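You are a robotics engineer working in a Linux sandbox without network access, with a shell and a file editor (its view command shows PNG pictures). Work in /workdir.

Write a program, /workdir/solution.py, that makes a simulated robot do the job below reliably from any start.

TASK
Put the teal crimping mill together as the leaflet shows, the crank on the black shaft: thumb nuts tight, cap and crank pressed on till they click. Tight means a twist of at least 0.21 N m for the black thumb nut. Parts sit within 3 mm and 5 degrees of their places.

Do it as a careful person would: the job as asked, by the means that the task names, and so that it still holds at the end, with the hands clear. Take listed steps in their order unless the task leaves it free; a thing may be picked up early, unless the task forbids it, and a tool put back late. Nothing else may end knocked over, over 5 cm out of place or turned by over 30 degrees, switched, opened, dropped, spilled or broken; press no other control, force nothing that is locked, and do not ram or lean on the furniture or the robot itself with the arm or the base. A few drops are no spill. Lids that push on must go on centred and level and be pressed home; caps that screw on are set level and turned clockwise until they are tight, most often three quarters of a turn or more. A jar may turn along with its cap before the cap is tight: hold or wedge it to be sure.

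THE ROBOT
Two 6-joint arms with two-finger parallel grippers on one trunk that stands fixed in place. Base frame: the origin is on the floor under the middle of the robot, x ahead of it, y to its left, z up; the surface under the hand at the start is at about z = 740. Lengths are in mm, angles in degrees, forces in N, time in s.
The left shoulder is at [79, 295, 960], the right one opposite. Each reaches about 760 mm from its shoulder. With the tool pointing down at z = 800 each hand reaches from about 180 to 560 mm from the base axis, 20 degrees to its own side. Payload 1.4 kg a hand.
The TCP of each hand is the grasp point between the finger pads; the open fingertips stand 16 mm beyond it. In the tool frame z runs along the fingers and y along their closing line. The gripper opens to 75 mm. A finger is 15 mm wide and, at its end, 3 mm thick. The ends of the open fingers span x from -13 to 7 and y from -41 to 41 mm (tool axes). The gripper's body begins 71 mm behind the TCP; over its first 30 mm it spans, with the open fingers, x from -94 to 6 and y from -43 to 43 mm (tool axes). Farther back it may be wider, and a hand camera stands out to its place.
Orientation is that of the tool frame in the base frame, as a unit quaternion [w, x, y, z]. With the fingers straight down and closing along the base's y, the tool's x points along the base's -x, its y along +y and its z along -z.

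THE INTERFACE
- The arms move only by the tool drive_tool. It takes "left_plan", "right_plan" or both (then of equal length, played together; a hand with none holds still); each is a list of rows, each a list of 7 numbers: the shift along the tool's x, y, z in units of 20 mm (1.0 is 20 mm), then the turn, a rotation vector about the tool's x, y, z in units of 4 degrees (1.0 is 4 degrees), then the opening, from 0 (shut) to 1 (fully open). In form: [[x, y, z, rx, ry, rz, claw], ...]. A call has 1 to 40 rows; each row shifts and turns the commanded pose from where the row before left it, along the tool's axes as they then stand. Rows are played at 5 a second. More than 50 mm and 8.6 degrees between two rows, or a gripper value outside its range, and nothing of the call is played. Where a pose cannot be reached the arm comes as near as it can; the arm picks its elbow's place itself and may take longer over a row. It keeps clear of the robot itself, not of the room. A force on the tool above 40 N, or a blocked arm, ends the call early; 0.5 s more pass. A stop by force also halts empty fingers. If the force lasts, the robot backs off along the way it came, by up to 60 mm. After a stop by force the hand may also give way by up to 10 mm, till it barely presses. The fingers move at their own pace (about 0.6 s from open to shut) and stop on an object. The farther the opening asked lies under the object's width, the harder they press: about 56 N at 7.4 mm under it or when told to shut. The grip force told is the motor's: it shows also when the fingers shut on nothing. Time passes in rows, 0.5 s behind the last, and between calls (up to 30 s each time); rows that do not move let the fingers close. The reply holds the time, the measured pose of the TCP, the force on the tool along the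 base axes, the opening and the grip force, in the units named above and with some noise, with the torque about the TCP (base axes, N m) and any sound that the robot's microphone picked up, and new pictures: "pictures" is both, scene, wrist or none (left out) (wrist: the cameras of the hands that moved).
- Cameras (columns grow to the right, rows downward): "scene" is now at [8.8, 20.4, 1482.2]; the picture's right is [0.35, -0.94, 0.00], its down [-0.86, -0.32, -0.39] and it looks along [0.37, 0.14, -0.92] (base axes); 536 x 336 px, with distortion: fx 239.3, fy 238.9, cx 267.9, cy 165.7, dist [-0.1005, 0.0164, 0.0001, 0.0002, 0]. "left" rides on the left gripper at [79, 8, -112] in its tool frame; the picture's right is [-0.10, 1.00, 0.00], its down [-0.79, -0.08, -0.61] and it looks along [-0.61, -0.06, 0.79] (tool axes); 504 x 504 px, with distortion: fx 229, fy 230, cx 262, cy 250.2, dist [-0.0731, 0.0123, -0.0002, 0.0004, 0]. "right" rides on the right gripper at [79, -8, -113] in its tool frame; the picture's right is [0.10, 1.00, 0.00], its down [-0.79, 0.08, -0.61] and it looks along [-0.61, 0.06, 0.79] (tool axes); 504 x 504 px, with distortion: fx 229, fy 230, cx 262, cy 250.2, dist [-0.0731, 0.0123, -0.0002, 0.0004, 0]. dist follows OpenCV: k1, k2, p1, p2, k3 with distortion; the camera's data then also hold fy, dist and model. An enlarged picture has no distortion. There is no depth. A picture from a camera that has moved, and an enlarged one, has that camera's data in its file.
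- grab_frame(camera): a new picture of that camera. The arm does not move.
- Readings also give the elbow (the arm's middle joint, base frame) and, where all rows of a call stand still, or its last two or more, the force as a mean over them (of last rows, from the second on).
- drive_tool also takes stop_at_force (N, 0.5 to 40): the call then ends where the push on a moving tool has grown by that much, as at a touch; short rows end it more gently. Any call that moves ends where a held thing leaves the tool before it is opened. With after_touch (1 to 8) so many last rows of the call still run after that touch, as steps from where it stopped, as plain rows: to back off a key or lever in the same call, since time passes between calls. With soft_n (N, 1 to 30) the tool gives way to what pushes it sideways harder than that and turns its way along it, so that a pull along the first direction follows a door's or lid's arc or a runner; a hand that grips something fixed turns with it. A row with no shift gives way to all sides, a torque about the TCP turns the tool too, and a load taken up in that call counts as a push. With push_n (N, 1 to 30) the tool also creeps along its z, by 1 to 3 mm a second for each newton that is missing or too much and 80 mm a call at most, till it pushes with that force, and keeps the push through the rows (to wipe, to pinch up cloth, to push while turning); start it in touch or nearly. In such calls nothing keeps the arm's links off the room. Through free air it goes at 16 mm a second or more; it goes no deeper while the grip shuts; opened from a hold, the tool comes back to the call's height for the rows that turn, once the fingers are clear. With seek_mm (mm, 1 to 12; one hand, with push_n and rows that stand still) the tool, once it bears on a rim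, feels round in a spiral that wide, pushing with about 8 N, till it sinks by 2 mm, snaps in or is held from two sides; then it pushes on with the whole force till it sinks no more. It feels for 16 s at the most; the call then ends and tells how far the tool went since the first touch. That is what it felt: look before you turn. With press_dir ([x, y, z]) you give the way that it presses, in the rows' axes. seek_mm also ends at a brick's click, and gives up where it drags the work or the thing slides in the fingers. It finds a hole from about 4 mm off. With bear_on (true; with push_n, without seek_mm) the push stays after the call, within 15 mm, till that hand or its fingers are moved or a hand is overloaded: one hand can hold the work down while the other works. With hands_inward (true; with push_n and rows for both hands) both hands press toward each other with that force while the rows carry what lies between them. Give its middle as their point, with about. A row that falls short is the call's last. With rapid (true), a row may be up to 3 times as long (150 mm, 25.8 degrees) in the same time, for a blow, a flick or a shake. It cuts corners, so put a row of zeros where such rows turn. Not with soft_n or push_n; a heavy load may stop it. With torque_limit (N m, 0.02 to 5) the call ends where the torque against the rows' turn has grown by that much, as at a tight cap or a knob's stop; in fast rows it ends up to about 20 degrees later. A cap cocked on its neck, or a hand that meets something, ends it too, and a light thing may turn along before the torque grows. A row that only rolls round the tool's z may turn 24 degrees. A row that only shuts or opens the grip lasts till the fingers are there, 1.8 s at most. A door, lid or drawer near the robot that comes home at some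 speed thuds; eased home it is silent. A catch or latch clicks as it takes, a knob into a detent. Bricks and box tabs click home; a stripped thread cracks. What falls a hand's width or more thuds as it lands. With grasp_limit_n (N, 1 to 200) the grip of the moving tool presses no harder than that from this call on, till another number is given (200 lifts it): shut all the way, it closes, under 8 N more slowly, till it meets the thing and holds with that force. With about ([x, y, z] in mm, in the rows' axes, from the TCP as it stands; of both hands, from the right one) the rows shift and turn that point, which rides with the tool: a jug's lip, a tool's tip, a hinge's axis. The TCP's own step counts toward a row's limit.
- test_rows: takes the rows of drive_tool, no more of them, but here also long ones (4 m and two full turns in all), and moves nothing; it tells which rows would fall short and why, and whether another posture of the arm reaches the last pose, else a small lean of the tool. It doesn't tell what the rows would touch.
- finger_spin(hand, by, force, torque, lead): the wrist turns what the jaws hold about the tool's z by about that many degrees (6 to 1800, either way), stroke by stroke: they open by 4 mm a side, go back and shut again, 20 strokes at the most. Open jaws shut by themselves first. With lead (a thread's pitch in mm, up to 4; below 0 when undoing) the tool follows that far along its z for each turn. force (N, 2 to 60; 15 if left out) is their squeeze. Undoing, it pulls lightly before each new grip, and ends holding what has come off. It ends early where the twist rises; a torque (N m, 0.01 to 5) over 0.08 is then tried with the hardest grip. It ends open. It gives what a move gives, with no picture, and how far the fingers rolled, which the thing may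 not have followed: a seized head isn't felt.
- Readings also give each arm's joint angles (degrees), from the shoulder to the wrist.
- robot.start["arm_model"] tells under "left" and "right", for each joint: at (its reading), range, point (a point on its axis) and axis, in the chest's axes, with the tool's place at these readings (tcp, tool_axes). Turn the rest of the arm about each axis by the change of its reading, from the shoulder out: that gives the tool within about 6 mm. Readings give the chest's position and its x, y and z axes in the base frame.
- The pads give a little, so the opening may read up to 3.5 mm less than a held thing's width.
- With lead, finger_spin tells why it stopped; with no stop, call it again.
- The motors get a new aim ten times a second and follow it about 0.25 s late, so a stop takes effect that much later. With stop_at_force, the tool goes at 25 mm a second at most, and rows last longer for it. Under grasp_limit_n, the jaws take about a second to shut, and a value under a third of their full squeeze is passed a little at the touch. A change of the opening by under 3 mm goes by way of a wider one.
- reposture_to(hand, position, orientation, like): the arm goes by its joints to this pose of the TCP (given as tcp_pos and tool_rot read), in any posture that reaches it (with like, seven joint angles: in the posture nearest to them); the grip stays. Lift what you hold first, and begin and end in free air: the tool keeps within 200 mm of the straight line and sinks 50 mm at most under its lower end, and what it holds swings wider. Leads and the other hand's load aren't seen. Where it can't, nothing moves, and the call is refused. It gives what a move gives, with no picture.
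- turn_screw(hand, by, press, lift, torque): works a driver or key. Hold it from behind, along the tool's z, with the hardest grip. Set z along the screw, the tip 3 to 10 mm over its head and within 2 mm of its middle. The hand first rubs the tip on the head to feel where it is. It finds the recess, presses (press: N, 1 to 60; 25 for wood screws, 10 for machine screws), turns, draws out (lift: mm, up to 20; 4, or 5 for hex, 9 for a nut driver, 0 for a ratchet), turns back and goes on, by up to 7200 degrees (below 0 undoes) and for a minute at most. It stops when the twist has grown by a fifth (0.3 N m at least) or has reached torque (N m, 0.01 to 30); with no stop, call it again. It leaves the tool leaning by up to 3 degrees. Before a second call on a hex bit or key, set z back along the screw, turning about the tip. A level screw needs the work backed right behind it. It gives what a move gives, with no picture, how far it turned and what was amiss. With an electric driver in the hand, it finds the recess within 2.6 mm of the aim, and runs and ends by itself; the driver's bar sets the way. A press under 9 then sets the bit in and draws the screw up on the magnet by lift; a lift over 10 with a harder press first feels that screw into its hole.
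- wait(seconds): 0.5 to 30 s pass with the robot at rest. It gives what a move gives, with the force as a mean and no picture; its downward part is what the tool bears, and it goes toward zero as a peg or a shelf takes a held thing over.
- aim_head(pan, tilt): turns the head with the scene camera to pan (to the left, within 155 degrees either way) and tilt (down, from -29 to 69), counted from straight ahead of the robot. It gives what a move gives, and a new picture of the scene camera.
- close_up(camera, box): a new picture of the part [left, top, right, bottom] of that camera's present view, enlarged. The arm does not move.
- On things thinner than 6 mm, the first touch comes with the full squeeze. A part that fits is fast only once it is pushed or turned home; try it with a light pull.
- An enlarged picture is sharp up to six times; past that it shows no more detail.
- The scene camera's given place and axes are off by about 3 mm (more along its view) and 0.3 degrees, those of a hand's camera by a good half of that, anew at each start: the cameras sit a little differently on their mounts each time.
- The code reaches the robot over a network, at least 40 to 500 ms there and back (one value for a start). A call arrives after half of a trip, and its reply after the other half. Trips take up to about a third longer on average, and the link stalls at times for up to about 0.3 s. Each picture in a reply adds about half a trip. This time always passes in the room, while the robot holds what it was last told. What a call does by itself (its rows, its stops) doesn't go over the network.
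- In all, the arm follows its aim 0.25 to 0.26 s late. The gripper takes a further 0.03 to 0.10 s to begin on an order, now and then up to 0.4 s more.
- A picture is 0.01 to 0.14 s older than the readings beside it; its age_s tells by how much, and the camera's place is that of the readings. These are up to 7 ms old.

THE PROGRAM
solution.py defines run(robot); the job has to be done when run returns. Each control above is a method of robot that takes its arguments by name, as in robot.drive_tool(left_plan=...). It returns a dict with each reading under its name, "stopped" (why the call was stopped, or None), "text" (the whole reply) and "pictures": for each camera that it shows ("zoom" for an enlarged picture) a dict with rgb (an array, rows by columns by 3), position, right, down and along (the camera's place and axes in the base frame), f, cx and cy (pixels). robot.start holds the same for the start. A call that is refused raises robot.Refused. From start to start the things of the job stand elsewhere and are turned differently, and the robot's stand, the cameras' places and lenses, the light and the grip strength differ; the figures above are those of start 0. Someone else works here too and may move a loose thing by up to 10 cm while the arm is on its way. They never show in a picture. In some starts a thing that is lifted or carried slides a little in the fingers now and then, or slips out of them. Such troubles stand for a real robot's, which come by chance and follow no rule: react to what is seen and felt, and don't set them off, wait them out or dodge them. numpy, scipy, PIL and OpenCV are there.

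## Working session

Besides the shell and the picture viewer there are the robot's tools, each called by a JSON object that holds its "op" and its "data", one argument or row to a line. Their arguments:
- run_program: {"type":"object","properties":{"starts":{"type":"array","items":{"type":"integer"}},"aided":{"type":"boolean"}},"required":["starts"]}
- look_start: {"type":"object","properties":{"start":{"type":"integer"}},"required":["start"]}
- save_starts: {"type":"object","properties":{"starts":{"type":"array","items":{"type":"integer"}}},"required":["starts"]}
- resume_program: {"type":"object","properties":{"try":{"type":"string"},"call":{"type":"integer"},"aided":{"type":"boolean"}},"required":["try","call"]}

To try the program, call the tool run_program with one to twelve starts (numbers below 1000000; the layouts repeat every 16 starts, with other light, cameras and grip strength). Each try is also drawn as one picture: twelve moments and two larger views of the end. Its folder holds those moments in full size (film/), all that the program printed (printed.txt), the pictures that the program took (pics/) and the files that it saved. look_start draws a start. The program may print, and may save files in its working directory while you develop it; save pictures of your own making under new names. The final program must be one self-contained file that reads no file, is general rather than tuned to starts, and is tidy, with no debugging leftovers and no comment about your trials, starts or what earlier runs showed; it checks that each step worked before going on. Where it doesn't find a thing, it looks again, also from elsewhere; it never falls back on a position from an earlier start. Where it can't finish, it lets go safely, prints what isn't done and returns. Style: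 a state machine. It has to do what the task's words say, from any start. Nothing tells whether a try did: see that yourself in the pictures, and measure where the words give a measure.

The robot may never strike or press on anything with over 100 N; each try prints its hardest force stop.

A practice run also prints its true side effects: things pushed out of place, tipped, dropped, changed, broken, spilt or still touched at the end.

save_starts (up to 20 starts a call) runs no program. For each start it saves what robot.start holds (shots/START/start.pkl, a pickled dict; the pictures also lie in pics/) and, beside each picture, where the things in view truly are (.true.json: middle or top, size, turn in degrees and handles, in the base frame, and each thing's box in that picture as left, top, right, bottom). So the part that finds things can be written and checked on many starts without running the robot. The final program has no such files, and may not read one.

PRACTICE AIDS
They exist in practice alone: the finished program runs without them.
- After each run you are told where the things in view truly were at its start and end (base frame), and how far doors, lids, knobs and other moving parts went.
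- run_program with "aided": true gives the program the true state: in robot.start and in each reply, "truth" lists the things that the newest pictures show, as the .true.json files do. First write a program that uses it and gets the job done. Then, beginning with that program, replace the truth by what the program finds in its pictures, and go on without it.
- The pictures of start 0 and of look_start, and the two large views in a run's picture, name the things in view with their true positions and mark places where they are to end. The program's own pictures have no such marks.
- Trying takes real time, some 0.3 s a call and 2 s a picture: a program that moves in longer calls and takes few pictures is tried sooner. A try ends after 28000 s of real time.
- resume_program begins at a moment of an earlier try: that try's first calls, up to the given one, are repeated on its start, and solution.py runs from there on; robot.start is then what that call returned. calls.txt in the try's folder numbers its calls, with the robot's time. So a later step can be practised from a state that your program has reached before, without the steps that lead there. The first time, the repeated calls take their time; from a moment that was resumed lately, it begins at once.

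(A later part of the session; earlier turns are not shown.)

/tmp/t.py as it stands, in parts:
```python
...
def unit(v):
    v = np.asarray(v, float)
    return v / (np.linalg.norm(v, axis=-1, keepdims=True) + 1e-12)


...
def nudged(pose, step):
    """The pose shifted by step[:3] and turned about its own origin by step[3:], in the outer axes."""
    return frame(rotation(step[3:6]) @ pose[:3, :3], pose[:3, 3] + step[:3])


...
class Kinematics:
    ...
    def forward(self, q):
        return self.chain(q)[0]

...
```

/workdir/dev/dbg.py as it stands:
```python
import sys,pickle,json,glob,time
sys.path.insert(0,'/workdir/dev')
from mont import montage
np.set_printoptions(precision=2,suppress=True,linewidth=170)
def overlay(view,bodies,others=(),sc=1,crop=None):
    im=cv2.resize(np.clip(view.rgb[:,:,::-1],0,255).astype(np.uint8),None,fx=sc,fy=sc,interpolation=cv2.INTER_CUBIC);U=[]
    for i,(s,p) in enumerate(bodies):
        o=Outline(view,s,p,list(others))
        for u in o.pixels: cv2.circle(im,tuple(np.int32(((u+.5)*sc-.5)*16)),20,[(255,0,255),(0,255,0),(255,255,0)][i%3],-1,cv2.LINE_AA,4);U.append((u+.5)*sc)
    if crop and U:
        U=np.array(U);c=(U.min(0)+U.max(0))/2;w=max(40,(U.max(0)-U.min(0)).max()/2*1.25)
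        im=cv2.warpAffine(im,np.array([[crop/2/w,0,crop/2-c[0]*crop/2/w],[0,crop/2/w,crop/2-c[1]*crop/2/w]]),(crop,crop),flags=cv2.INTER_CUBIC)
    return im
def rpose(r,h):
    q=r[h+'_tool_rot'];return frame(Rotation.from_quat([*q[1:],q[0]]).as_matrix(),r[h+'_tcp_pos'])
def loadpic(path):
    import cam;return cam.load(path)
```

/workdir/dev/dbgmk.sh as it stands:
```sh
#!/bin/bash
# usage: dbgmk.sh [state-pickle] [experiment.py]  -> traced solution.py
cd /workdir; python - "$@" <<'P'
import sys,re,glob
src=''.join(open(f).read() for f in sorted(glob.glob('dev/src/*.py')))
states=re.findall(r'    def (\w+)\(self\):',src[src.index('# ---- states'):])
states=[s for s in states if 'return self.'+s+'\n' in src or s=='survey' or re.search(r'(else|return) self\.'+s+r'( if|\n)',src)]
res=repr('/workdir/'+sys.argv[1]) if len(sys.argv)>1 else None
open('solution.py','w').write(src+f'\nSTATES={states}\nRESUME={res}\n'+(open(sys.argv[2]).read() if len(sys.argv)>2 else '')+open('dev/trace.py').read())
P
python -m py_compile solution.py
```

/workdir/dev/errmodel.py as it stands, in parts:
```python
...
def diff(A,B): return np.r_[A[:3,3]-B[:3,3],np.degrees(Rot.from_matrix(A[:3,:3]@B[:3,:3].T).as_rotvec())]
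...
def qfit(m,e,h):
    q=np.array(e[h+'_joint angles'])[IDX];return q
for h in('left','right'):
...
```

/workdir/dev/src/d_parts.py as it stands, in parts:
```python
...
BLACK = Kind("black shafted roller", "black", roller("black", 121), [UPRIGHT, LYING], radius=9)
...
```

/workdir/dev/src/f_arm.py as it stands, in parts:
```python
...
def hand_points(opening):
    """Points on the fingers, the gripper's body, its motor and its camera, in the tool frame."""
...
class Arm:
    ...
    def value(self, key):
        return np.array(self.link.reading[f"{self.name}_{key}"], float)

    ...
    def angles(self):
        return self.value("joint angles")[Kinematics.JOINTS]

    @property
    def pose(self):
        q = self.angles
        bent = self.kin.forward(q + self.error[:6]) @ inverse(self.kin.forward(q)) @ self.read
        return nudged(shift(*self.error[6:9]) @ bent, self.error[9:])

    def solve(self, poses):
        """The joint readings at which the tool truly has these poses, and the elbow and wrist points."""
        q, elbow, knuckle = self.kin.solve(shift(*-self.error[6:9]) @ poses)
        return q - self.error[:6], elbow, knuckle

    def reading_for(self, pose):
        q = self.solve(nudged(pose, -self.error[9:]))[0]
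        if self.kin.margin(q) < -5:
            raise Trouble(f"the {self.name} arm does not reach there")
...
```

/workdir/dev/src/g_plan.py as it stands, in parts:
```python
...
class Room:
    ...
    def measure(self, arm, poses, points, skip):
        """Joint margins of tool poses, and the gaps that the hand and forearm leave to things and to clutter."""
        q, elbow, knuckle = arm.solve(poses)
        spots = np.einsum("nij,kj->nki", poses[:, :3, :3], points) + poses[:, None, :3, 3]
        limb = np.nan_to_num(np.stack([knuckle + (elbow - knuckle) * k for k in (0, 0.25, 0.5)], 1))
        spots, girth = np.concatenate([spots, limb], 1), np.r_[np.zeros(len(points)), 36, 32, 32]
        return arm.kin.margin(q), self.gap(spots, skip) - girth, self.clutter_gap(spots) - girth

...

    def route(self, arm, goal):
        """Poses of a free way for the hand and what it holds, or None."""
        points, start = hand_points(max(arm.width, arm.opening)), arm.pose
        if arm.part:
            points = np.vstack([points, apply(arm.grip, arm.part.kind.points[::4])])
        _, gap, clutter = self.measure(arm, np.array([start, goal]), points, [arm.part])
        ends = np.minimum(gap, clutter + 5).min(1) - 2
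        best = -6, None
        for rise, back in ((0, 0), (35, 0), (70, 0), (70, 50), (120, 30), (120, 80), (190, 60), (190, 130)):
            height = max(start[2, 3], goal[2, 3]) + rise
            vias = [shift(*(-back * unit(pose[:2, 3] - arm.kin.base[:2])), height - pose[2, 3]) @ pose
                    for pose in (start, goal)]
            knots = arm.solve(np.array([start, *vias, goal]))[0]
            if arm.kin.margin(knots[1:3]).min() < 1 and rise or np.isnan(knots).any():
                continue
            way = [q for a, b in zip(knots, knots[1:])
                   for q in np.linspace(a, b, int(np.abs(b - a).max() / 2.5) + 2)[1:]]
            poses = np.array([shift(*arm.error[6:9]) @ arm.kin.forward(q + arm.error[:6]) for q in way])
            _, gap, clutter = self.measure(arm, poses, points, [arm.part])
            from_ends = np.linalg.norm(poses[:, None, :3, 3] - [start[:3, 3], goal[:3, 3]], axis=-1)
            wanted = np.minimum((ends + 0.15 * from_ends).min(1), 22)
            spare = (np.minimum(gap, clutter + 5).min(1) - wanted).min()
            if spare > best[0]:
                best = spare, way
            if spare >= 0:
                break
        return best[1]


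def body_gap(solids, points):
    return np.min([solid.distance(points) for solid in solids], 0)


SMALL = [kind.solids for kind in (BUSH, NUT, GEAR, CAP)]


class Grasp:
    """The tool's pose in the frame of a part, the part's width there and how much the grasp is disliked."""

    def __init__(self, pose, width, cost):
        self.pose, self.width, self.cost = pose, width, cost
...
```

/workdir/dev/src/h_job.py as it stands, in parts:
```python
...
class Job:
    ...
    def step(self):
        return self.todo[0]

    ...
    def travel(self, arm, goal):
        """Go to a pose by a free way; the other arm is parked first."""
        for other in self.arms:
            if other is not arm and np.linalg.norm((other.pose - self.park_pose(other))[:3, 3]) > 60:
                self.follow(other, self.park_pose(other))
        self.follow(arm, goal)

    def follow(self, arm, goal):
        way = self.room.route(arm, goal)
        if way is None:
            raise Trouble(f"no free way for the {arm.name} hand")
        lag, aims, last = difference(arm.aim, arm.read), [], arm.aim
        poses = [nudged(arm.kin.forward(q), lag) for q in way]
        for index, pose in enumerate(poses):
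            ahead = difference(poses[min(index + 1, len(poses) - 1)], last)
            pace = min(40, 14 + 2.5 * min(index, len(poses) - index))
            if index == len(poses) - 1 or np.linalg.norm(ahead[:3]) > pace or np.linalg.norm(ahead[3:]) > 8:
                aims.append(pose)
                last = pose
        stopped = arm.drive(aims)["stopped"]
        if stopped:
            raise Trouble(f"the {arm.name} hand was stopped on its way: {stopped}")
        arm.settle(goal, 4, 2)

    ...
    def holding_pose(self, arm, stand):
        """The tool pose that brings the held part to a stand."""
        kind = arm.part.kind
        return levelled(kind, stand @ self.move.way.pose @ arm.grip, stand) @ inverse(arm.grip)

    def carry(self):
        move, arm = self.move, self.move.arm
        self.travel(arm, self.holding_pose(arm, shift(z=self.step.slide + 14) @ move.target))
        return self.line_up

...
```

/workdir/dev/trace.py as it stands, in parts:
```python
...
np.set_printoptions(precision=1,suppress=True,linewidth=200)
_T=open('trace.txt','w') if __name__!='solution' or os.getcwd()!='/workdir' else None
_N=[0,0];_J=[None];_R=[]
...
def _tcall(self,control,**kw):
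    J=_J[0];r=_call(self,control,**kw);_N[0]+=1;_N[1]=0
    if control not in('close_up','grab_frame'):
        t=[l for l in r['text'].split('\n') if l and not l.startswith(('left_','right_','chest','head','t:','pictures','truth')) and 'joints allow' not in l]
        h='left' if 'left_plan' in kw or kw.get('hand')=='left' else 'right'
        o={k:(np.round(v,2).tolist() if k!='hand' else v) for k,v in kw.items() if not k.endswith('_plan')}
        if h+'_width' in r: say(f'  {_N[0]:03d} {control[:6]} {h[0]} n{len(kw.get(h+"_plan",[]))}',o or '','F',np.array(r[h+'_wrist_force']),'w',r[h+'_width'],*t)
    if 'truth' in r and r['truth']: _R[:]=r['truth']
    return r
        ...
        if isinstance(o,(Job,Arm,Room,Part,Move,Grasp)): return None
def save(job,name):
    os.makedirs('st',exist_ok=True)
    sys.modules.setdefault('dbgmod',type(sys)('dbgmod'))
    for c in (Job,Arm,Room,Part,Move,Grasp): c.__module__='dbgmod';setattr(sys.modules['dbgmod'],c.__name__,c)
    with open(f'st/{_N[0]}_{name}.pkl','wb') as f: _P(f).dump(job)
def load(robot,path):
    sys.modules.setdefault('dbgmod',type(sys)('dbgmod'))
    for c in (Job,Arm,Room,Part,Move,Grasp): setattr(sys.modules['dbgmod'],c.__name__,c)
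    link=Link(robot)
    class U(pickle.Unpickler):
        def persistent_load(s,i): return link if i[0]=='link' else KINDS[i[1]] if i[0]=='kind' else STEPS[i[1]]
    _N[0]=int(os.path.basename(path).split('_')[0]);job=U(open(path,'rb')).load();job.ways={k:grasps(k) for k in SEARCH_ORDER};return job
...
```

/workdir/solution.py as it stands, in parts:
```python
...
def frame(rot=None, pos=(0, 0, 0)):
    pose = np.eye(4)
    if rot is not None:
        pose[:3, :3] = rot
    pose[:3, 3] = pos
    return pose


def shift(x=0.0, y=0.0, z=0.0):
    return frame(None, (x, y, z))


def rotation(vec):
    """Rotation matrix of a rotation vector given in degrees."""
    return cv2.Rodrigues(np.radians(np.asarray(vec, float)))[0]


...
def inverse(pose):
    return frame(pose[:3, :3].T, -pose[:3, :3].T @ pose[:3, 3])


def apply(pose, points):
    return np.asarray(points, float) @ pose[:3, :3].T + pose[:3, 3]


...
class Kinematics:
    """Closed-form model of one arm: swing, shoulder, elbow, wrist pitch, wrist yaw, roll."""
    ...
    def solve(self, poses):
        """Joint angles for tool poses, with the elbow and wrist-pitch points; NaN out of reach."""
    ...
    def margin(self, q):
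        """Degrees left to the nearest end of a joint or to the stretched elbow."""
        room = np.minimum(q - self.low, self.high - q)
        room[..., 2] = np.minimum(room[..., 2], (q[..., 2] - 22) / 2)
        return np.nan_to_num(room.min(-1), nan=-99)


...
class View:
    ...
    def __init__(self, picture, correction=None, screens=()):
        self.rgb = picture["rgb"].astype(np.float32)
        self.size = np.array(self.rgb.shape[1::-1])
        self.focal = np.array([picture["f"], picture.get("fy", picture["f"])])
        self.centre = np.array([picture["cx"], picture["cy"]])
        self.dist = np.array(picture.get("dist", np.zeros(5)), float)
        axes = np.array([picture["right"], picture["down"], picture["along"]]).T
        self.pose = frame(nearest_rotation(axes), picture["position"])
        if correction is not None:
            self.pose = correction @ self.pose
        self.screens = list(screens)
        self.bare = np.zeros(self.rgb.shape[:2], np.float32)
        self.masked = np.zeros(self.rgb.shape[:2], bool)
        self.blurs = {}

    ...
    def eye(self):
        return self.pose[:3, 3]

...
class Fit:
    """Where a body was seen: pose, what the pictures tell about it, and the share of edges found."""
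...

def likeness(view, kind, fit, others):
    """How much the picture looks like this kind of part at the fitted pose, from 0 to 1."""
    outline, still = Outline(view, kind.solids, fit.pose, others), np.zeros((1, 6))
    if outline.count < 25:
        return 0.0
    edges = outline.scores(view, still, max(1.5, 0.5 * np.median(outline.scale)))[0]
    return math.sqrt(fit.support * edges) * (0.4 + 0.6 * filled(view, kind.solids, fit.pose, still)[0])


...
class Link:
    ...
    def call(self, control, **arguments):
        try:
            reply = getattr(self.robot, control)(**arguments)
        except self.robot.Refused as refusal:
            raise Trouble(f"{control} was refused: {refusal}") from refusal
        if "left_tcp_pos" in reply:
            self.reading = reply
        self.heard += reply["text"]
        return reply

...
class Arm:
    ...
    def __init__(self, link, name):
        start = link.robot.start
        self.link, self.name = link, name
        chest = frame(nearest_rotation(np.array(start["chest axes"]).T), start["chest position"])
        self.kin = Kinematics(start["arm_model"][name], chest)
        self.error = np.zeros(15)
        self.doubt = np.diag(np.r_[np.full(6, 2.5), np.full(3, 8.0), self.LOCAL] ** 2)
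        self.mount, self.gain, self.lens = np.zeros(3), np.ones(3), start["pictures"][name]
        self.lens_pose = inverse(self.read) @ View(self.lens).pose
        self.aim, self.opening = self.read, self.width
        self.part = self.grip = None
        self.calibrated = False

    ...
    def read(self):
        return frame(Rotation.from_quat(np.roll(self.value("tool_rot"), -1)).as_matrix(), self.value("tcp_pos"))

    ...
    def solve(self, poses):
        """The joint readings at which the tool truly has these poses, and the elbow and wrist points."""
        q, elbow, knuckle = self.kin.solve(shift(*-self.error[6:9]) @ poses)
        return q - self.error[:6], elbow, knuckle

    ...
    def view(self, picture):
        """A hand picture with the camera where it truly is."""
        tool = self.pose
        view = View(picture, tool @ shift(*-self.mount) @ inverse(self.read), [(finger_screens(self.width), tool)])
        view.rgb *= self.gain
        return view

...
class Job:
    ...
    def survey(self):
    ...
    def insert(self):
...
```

```bash
cd /workdir; python - <<'EOF'
p='dev/trace.py';s=open(p).read()
s=s.replace('''    sys.modules.setdefault('dbgmod',type(sys)('dbgmod'))
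    for c in (Job,Arm,Room,Part,Move,Grasp): c.__module__='dbgmod';setattr(sys.modules['dbgmod'],c.__name__,c)
''','').replace('''    sys.modules.setdefault('dbgmod',type(sys)('dbgmod'))
    for c in (Job,Arm,Room,Part,Move,Grasp): setattr(sys.modules['dbgmod'],c.__name__,c)
''','')
s=s.replace("def save(job,name):","""sys.modules.setdefault('dbgmod',type(sys)('dbgmod'))
for _c in list(globals().values()):
    if isinstance(_c,type) and _c.__module__==__name__: _c.__module__='dbgmod';setattr(sys.modules['dbgmod'],_c.__name__,_c)
def save(job,name):""")
s=s.replace("_T=open('trace.txt','w') if __name__!='solution' or os.getcwd()!='/workdir' else None","_T=open('trace.txt','w') if os.getcwd()!='/workdir' else sys.stdout")
open(p,'w').write(s)
EOF
dev/dbgmk.sh
cat > dev/mock.py <<'EOF'
# blind kinematic mock: catches plain coding errors (alignments are faked as perfect)
import sys,pickle,os,runpy,numpy as np
os.makedirs('/tmp/mock',exist_ok=True);os.chdir('/tmp/mock')
G=runpy.run_path('/workdir/solution.py');G=G['run'].__globals__;globals().update({k:v for k,v in G.items() if not k.startswith('__')})
n=int(sys.argv[1]);D=pickle.load(open(f'/workdir/runs/009_start{n}/survey.pkl','rb'))
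class R:
    class Refused(Exception): pass
    def __init__(s):
        s.start=pickle.load(open(f'/workdir/shots/{n}/start.pkl','rb'));s.r=dict(s.start);s.k=0
        s.K={h:Kinematics(s.start['arm_model'][h],shift(0,0,960)) for h in('left','right')}
        s.T={h:frame(Rotation.from_quat(np.roll(s.r[h+'_tool_rot'],-1)).as_matrix(),s.r[h+'_tcp_pos']) for h in s.K};s.T0=dict(s.T)
    def rep(s,**p): s.r={**s.r,'t':s.r['t']+1,'stopped':None,'text':'','pictures':p};return s.r
    def drive_tool(s,**kw):
        for h in s.K:
            for row in kw.get(h+'_plan',[]):
                assert np.linalg.norm(row[:3])<=2.5 and (np.linalg.norm(row[3:6])<=2.15 or np.linalg.norm(row[3:5])<.01 and abs(row[5])<=6),row
                s.T[h]=s.T[h]@frame(rotation(np.array(row[3:6])*4),np.array(row[:3])*20);w=row[6]*75
                if w==0: w=G['_J'][0].move.way.width-1
                q=s.K[h].solve(s.T[h])[0];assert s.K[h].margin(q)>-1,q
                s.r={**s.r,h+'_tcp_pos':s.T[h][:3,3],h+'_tool_rot':np.roll(Rotation.from_matrix(s.T[h][:3,:3]).as_quat(),1),h+'_width':w,h+'_joint angles':np.insert(q,2,0)}
        return s.rep()
    def aim_head(s,**k): s.k=0;return s.rep(scene=D['scene'])
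    def pic(s,h):
        p=dict(s.start['pictures'][h]);M=s.T[h]@inverse(s.T0[h]);p['position']=apply(M,p['position'])
        for k in('right','down','along'): p[k]=M[:3,:3]@p[k]
        return p
    def close_up(s,camera,box):
        if camera=='scene': s.k+=1;return s.rep(zoom=D['tiles'][(s.k-1)%6])
        return s.rep(zoom=s.pic(camera))
    def grab_frame(s,camera): return s.rep(**{camera:s.pic(camera)})
    def test_rows(s,**k): return dict(text='every row is in reach',stopped=None)
    def __getattr__(s,k): return lambda **kw:s.rep()
al=G['align'];lk=G['likeness']
G['align']=lambda views,solids,pose,prior,others=(),tries=0: al(views,solids,pose,prior,others,tries) if views[0].size[0]>600 else Fit(pose,np.eye(6)*10,.9,100)
G['likeness']=lambda view,kind,fit,others: lk(view,kind,fit,others) if view.size[0]>600 else .8
G['run'](R())
EOF
python dev/mock.py 1; grep -v '^  [0-9 ]' /tmp/mock/trace.txt | tail -12 | cut -c1-200; tail -8 /tmp/mock/trace.txt | cut -c1-200
```

```text
crashed
approach [72] t=72 black shafted roller (right)
grasp [76] t=76 black shafted roller (right)
carry [79] t=79 black shafted roller (right)
Traceback (most recent call last):
  File "/workdir/solution.py", line 1516, in run
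  File "/workdir/solution.py", line 1440, in run
  File "/workdir/solution.py", line 1484, in g
  File "/workdir/solution.py", line 1401, in carry
  File "/workdir/solution.py", line 1219, in travel
  File "/workdir/solution.py", line 1224, in follow
dbgmod.Trouble: no free way for the left hand

    ~~~~~~~~~~~^^^^^^^^^^^^^^^^^^^^^^^^^^^^^^^^^^^^^^^^^^^^^^^^^^^^^^^^^^^^^^^^^^^^^^^^^^
  File "/workdir/solution.py", line 1219, in travel
    self.follow(arm, goal)
    ~~~~~~~~~~~^^^^^^^^^^^
  File "/workdir/solution.py", line 1224, in follow
    raise Trouble(f"no free way for the {arm.name} hand")
dbgmod.Trouble: no free way for the left hand
```

```bash
cd /workdir; python - <<'EOF'
p='dev/src/g_plan.py';s=open(p).read()
a=s.index('    def route(');b=s.index('def body_gap')
s=s[:a]+'''    def route(self, arm, goal):
        """Joint angles along a free way for the hand and what it holds, or None."""
        points, ends = hand_points(max(arm.width, arm.opening)), np.array([arm.pose, goal])
        if arm.part:
            points = np.vstack([points, apply(arm.grip, arm.part.kind.points[::4])])

        def gaps(poses):
            _, gap, clutter = self.measure(arm, poses, points, [arm.part])
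            return np.minimum(gap, clutter + 5).min(1)

        def spare(a, b):
            poses = np.array([arm.placed(q) for q in between(a, b, 4)])
            from_ends = np.linalg.norm(poses[:, None, :3, 3] - ends[:, :3, 3], axis=-1)
            return (gaps(poses) - np.minimum((end_gaps - 3 + 0.12 * from_ends).min(1), 22)).min()

        end_gaps, knots, exits = gaps(ends), arm.solve(ends)[0], []
        if np.isnan(knots).any():
            return None
        for end, knot in zip(ends, knots):
            inward = unit(arm.kin.base[:2] - end[:2, 3])
            vias = np.array([shift(*back, rise) @ end for rise in (0, 40, 80, 130, 190)
                             for back in ((0, 0), 70 * inward, (-70, 0), 150 * inward)])
            vias = np.clip(arm.solve(vias)[0], arm.kin.low + 2, arm.kin.high - 2)
            exits.append([(q, spare(knot, q)) for q in vias if arm.kin.margin(q) > 0])
        pairs = [(np.abs(np.diff([knots[0], a, b, knots[1]], axis=0))[:, :4].max(1).sum() - 30 * min(c, d, 0), a, b,
                  min(c, d)) for a, c in exits[0] for b, d in exits[1]]
        best, way = -6, None
        for _, a, b, outer in sorted(pairs, key=lambda pair: pair[0])[:150]:
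            least = min(outer, spare(a, b)) if outer > best else outer
            if least > best:
                best, way = least, np.vstack([between(knots[0], a, 1), between(a, b, 1), between(b, knots[1], 1)])
            if best > -1:
                break
        return way


def between(a, b, step):
    return np.linspace(a, b, int(np.abs(b - a).max() / step) + 2)[1:]


'''+s[b:]
open(p,'w').write(s)
p='dev/src/f_arm.py';s=open(p).read()
s=s.replace('''    def solve(self, poses):
        """The joint readings at which the tool truly has these poses, and the elbow and wrist points."""
        q, elbow, knuckle = self.kin.solve(shift(*-self.error[6:9]) @ poses)
        return q - self.error[:6], elbow, knuckle

    def reading_for(self, pose):
        q = self.solve(nudged(pose, -self.error[9:]))[0]
''','''    def placed(self, q):
        return nudged(shift(*self.error[6:9]) @ self.kin.forward(q + self.error[:6]), self.error[9:])

    def solve(self, poses):
        """The joint readings at which the tool truly has these poses, and the elbow and wrist points."""
        poses = shift(*-self.error[6:9] - self.error[9:12]) @ poses
        poses[..., :3, :3] = rotation(-self.error[12:]) @ poses[..., :3, :3]
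        q, elbow, knuckle = self.kin.solve(poses)
        return q - self.error[:6], elbow, knuckle

    def reading_for(self, pose):
        q = self.solve(pose)[0]
''')
s=s.replace('''        q = self.angles
        bent = self.kin.forward(q + self.error[:6]) @ inverse(self.kin.forward(q)) @ self.read
        return nudged(shift(*self.error[6:9]) @ bent, self.error[9:])
''','''        return self.placed(self.angles)
''')
s=s.replace('''        return self.value("joint angles")[Kinematics.JOINTS]
''','''        q, told = self.kin.solve(self.read)[0], self.value("joint angles")[Kinematics.JOINTS]
        return q if np.abs(q - told).max() < 3 else told
''')
open(p,'w').write(s)
p='dev/src/h_job.py';s=open(p).read()
s=s.replace('''        self.travel(arm, self.holding_pose(arm, shift(z=self.step.slide + 14) @ move.target))''','''        aside = self.room.mill.pose[:3, 1] * (-11 if arm.part.kind is BLACK else 0)
        self.travel(arm, self.holding_pose(arm, shift(*aside[:2], self.step.slide + 14) @ move.target))''')
s=s.replace('''            if index == len(poses) - 1 or np.linalg.norm(ahead[:3]) > pace or np.linalg.norm(ahead[3:]) > 8:''','''            if index == len(poses) - 1 or np.linalg.norm(ahead[:3]) > pace or np.linalg.norm(ahead[3:]) > pace / 5:''')
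s=s.replace("pace = min(40, 14 + 2.5 * min(index, len(poses) - index))","pace = min(40, 15 + min(index, len(poses) - index))")
open(p,'w').write(s)
EOF
dev/dbgmk.sh; time python dev/mock.py 1; grep -v '^  [0-9 ]' /tmp/mock/trace.txt | tail -3 | cut -c1-200; tail -3 /tmp/mock/trace.txt | cut -c1-200
```

```text
insert [229] t=229 crank (right)
release [233] t=233 crank (right)
plan [235] t=235 
  235 drive_ r n6  F [-0.3 -0.1  0.3] w 26.0
plan [235] t=235 
    right final lean 90 w 18 from [475.8  27.5 852. ] to [475.8  27.5 852. ] err [ 0.  0.  0.  0.  0.  0.  0.  0.  0. -0. -0.  0.  0. -0.  0.] mount [0. 0. 0.]
real	1m16.346s
user	1m15.556s
sys	0m0.828s
```

{"op": "run_program", "data": {
  "starts": [1]
}}

```text
start 1: the program ran to its end; ended at 75 s after 39 calls; force stops 0; side effects: rib bush0 is still touched; picture: runs/012_start1/film.png
truly, at the start (base frame, mm): brass bush middle [375.0, 348.0, 749.0], turned 104.0 degrees; silver shafted roller middle [279.0, 211.0, 754.0], turned 151.0 degrees; nylon gear middle [312.0, -57.0, 748.0], turned 68.0 degrees; brass bush middle [593.0, 41.0, 749.0], turned 128.0 degrees; black shafted roller middle [523.0, 290.0, 808.0], turned -64.0 degrees; nylon gear middle [421.0, -97.0, 748.0], turned -76.0 degrees; bridge bar middle [546.0, -179.0, 762.0], turned -97.0 degrees; black thumb nut middle [309.0, 82.0, 748.0], turned 67.0 degrees; black thumb nut middle [388.0, 51.0, 748.0], turned 175.0 degrees; red shaft cap middle [401.0, 125.0, 746.0], turned 85.0 degrees; red crank middle [302.0, -197.0, 749.0], turned -1.0 degrees; roller block middle [538.0, 258.0, 753.0], turned -64.0 degrees; parts board middle [520.0, -175.0, 752.0], turned -97.0 degrees; pink crepe daisy middle [463.0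, 460.0, 781.0], turned -90.0 degrees; large petal middle [354.0, -410.0, 767.0], turned 0.0 degrees; name plate middle [348.0, 515.0, 769.0], turned -90.0 degrees
truly, at the end (base frame, mm): brass bush middle [479.0, 56.0, 771.0], turned -33.0 degrees; silver shafted roller middle [279.0, 211.0, 754.0], turned 151.0 degrees; nylon gear middle [312.0, -57.0, 748.0], turned 68.0 degrees; brass bush middle [593.0, 41.0, 749.0], turned 128.0 degrees; black shafted roller middle [523.0, 290.0, 808.0], turned -64.0 degrees; nylon gear middle [421.0, -97.0, 748.0], turned -76.0 degrees; bridge bar middle [546.0, -179.0, 762.0], turned -97.0 degrees; black thumb nut middle [309.0, 82.0, 748.0], turned 67.0 degrees; black thumb nut middle [388.0, 51.0, 748.0], turned 175.0 degrees; red shaft cap middle [401.0, 125.0, 746.0], turned 85.0 degrees; red crank middle [302.0, -197.0, 749.0], turned -1.0 degrees; roller block middle [538.0, 258.0, 753.0], turned -64.0 degrees; parts board middle [520.0, -175.0, 752.0], turned -97.0 degrees; leaflet middle [764.0, 65.0, 873.0], turned -97.0 degrees; large petal middle [354.0, -480.0, 767.0], turned 0.0 degrees; large petal middle [354.0, -550.0, 767.0], turned 0.0 degrees
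crashed
```

```bash
cd /workdir; cut -c1-260 runs/012_start1/trace.txt | head -90
```

```text
survey [0] t=0 brass bush (left)
  001 drive_ l n16  F [-1.6 -1.8 -3.2] w 74.9
  002 aim_he r n0 {'pan': 0, 'tilt': 60} F [ 0.1  1.3 -1.2] w 75.1
plan [8] t=6 brass bush (left)
  009 drive_ l n20  F [-3.   1.9 -1.4] w 74.9
    010_1 sight_mill sup 0.80 n300 d [  2.9 -13.   -1.6  -2.7   0.1   0.8]
  011 drive_ l n9  F [ 1.1 -1.3 -0.7] w 74.9
  012 drive_ l n1  F [-2.6  0.8 -1. ] w 74.9
    013_1 sight_mill sup 0.74 n380 d [ 1.3 -1.9  0.7 -0.3  0.1  0.1]
    014_1 fit_fingers sup 0.88 n84 d [ 2.3 -2.1 -0.9  0.1 -0.1 -0. ]
    015_1 fit_fingers sup 0.88 n84 d [ 0.  -0.  -0.   0.1 -0.1 -0. ]
    016_1 sight_mill sup 0.41 n380 d [-0.3  0.2 -0.2 -0.   0.1 -0.1]
    016_2 sight_mill sup 0.73 n380 d [-1.9  1.7  0.8 -0.   0.   0. ]
    left final lean 0 w 22 from [373.  351.4 740. ] to [475.6  57.6 748.3] err [  1.4  -0.1  -4.7   6.1   2.6   0.    0.7   6.1 -17.5  -0.5   1.2  -1.5   0.3  -0.1  -0. ] mount [-2.4 -0.   2.2]
approach [16] t=46 brass bush (left)
  017 drive_ l n16  F [ 0.8 -1.1  0.3] w 37.9
  018 drive_ l n1  F [-2.1 -0.3  0.4] w 37.9
    019_1 sight_part sup 0.67 n69 d [10.6  4.9 -4.3 -0.1  0.5  0. ]
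  020 drive_ l n2  F [-1.6 -0.6  0.6] w 37.9
  021 drive_ l n1  F [-2.1  0.3  0.6] w 37.9
    022_1 sight_part sup 0.73 n67 d [ 0.7 -1.4 -1.9  0.4  0.2 -0.1]
  023 drive_ l n3  F [-0.5 -0.8  0. ] w 37.9
  024 drive_ l n1  F [0.4 0.4 0. ] w 37.9
    = off target [-98.  294.1  -8.6   0.    0.3   0. ]
grasp [24] t=58 brass bush (left)
  025 drive_ l n1  F [-0.1  0.1  0. ] w 20.1
  026 drive_ l n5  F [ 0.3 -0.1 -1.2] w 19.9
    027_1 sight_grip sup 0.83 n53 d [ 0.2 -1.   1.8  0.8  2.  -0.2]
    = off target [-100.7  292.6   16.3    0.6    3.     0. ] grip [-0.7 -0.4 -2.6 -0.6  1.8  0. ]
carry [27] t=61 brass bush (left)
  028 drive_ l n27  F [-2.4  0.9 -0.2] w 19.9
    = off target [-0.5  1.9 24.8  0.6 -0.1 -0. ] grip [-0.7 -0.4 -2.6 -0.6  1.8  0. ]
line_up [28] t=68 brass bush (left)
    029_1 sight_mill sup 0.60 n330 d [ 0.9 -1.1  5.1  0.1  0.4  0.1]
    030_1 sight_grip sup 0.60 n58 d [ 1.1 -1.7 -1.2 -0.3  0.7  0.3]
  031 drive_ l n1  F [ 1.8 -1.4 -0.4] w 19.9
  032 drive_ l n1  F [ 3.3 -1.7 -1.3] w 19.9
  033 drive_ l n1  F [-0.3  0.2  0. ] w 19.9
    034_1 sight_mill sup 0.55 n322 d [ 0.   0.   1.   0.   0.  -0.1]
    035_1 sight_grip sup 0.68 n53 d [-0.2  1.4  0.4  0.2 -0.5 -0.3]
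  036 drive_ l n1  F [-2.6  0.6  0.1] w 19.9
  037 drive_ l n1  F [ 2.  -1.2 -0.7] w 19.9
  038 drive_ l n1  F [ 1.4 -0.1  0.1] w 19.9
    039_1 sight_mill sup 0.50 n322 d [-0.1  0.5  0.1  0.   0.2  0.2]
    039_2 sight_mill sup 0.49 n322 d [-0.2  0.5  0.1  0.   0.3  0.2]
Traceback (most recent call last):
  File "solution.py", line 1532, in run
    else: Job(robot).run()
          ~~~~~~~~~~~~~~^^
  File "solution.py", line 1456, in run
    state = state()
  File "solution.py", line 1500, in g
    r=f(self);m=self.move
  File "solution.py", line 1424, in line_up
    self.sight_mill(arm)
    ~~~~~~~~~~~~~~~^^^^^
  File "solution.py", line 1288, in sight_mill
    raise Trouble(f"the {arm.name} hand's camera does not make out the mill")
dbgmod.Trouble: the left hand's camera does not make out the mill
```

```bash
cd /workdir; ls; ls dev dev/src runs; wc -l dev/src/*.py; cat dev/mk.sh dev/dbgmk.sh dev/r.sh
```

```text
__pycache__
dev
pics
runs
shots
solution.py
start0
dev:
base0.py
base1.py
base2.py
cam.py
dbg.py
dbgmk.sh
errmodel.py
explore_probe.py
explore_survey.py
fit0.py
geo_mill.py
mk.sh
mock.py
mont.py
pk.py
r.sh
shapefit.py
src
t2.py
t_plan.py
t_stitch.py
t_survey.py
trace.py

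dev/src:
a_math.py
b_kin.py
c_vision.py
d_parts.py
e_survey.py
f_arm.py
g_plan.py
h_job.py

runs:
002_start1
003_start0
004_start0
005_start0
006_start1
006_start13
006_start2
006_start3
007_start0
008_start0
009_start0
009_start1
009_start10
009_start11
009_start2
009_start3
009_start4
009_start5
009_start6
009_start7
009_start8
009_start9
010_start0
011_start1
012_start1
   84 dev/src/a_math.py
   67 dev/src/b_kin.py
  366 dev/src/c_vision.py
   89 dev/src/d_parts.py
  139 dev/src/e_survey.py
  237 dev/src/f_arm.py
  189 dev/src/g_plan.py
  289 dev/src/h_job.py
 1460 total
#!/bin/bash
# build solution.py from the sources plus the given extra files
cd /workdir; cat dev/src/*.py "$@" > solution.py; python -c "import solution"
#!/bin/bash
# usage: dbgmk.sh [state-pickle] [experiment.py]  -> traced solution.py
cd /workdir; python - "$@" <<'P'
import sys,re,glob
src=''.join(open(f).read() for f in sorted(glob.glob('dev/src/*.py')))
states=re.findall(r'    def (\w+)\(self\):',src[src.index('# ---- states'):])
states=[s for s in states if 'return self.'+s+'\n' in src or s=='survey' or re.search(r'(else|return) self\.'+s+r'( if|\n)',src)]
res=repr('/workdir/'+sys.argv[1]) if len(sys.argv)>1 else None
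open('solution.py','w').write(src+f'\nSTATES={states}\nRESUME={res}\n'+(open(sys.argv[2]).read() if len(sys.argv)>2 else '')+open('dev/trace.py').read())
P
python -m py_compile solution.py
#!/bin/bash
# run a test script with all sources and debug helpers in front
cd /workdir; cat dev/src/*.py dev/dbg.py "$1" > /tmp/run_$$.py; shift; python /tmp/run_$$.py "$@"
```

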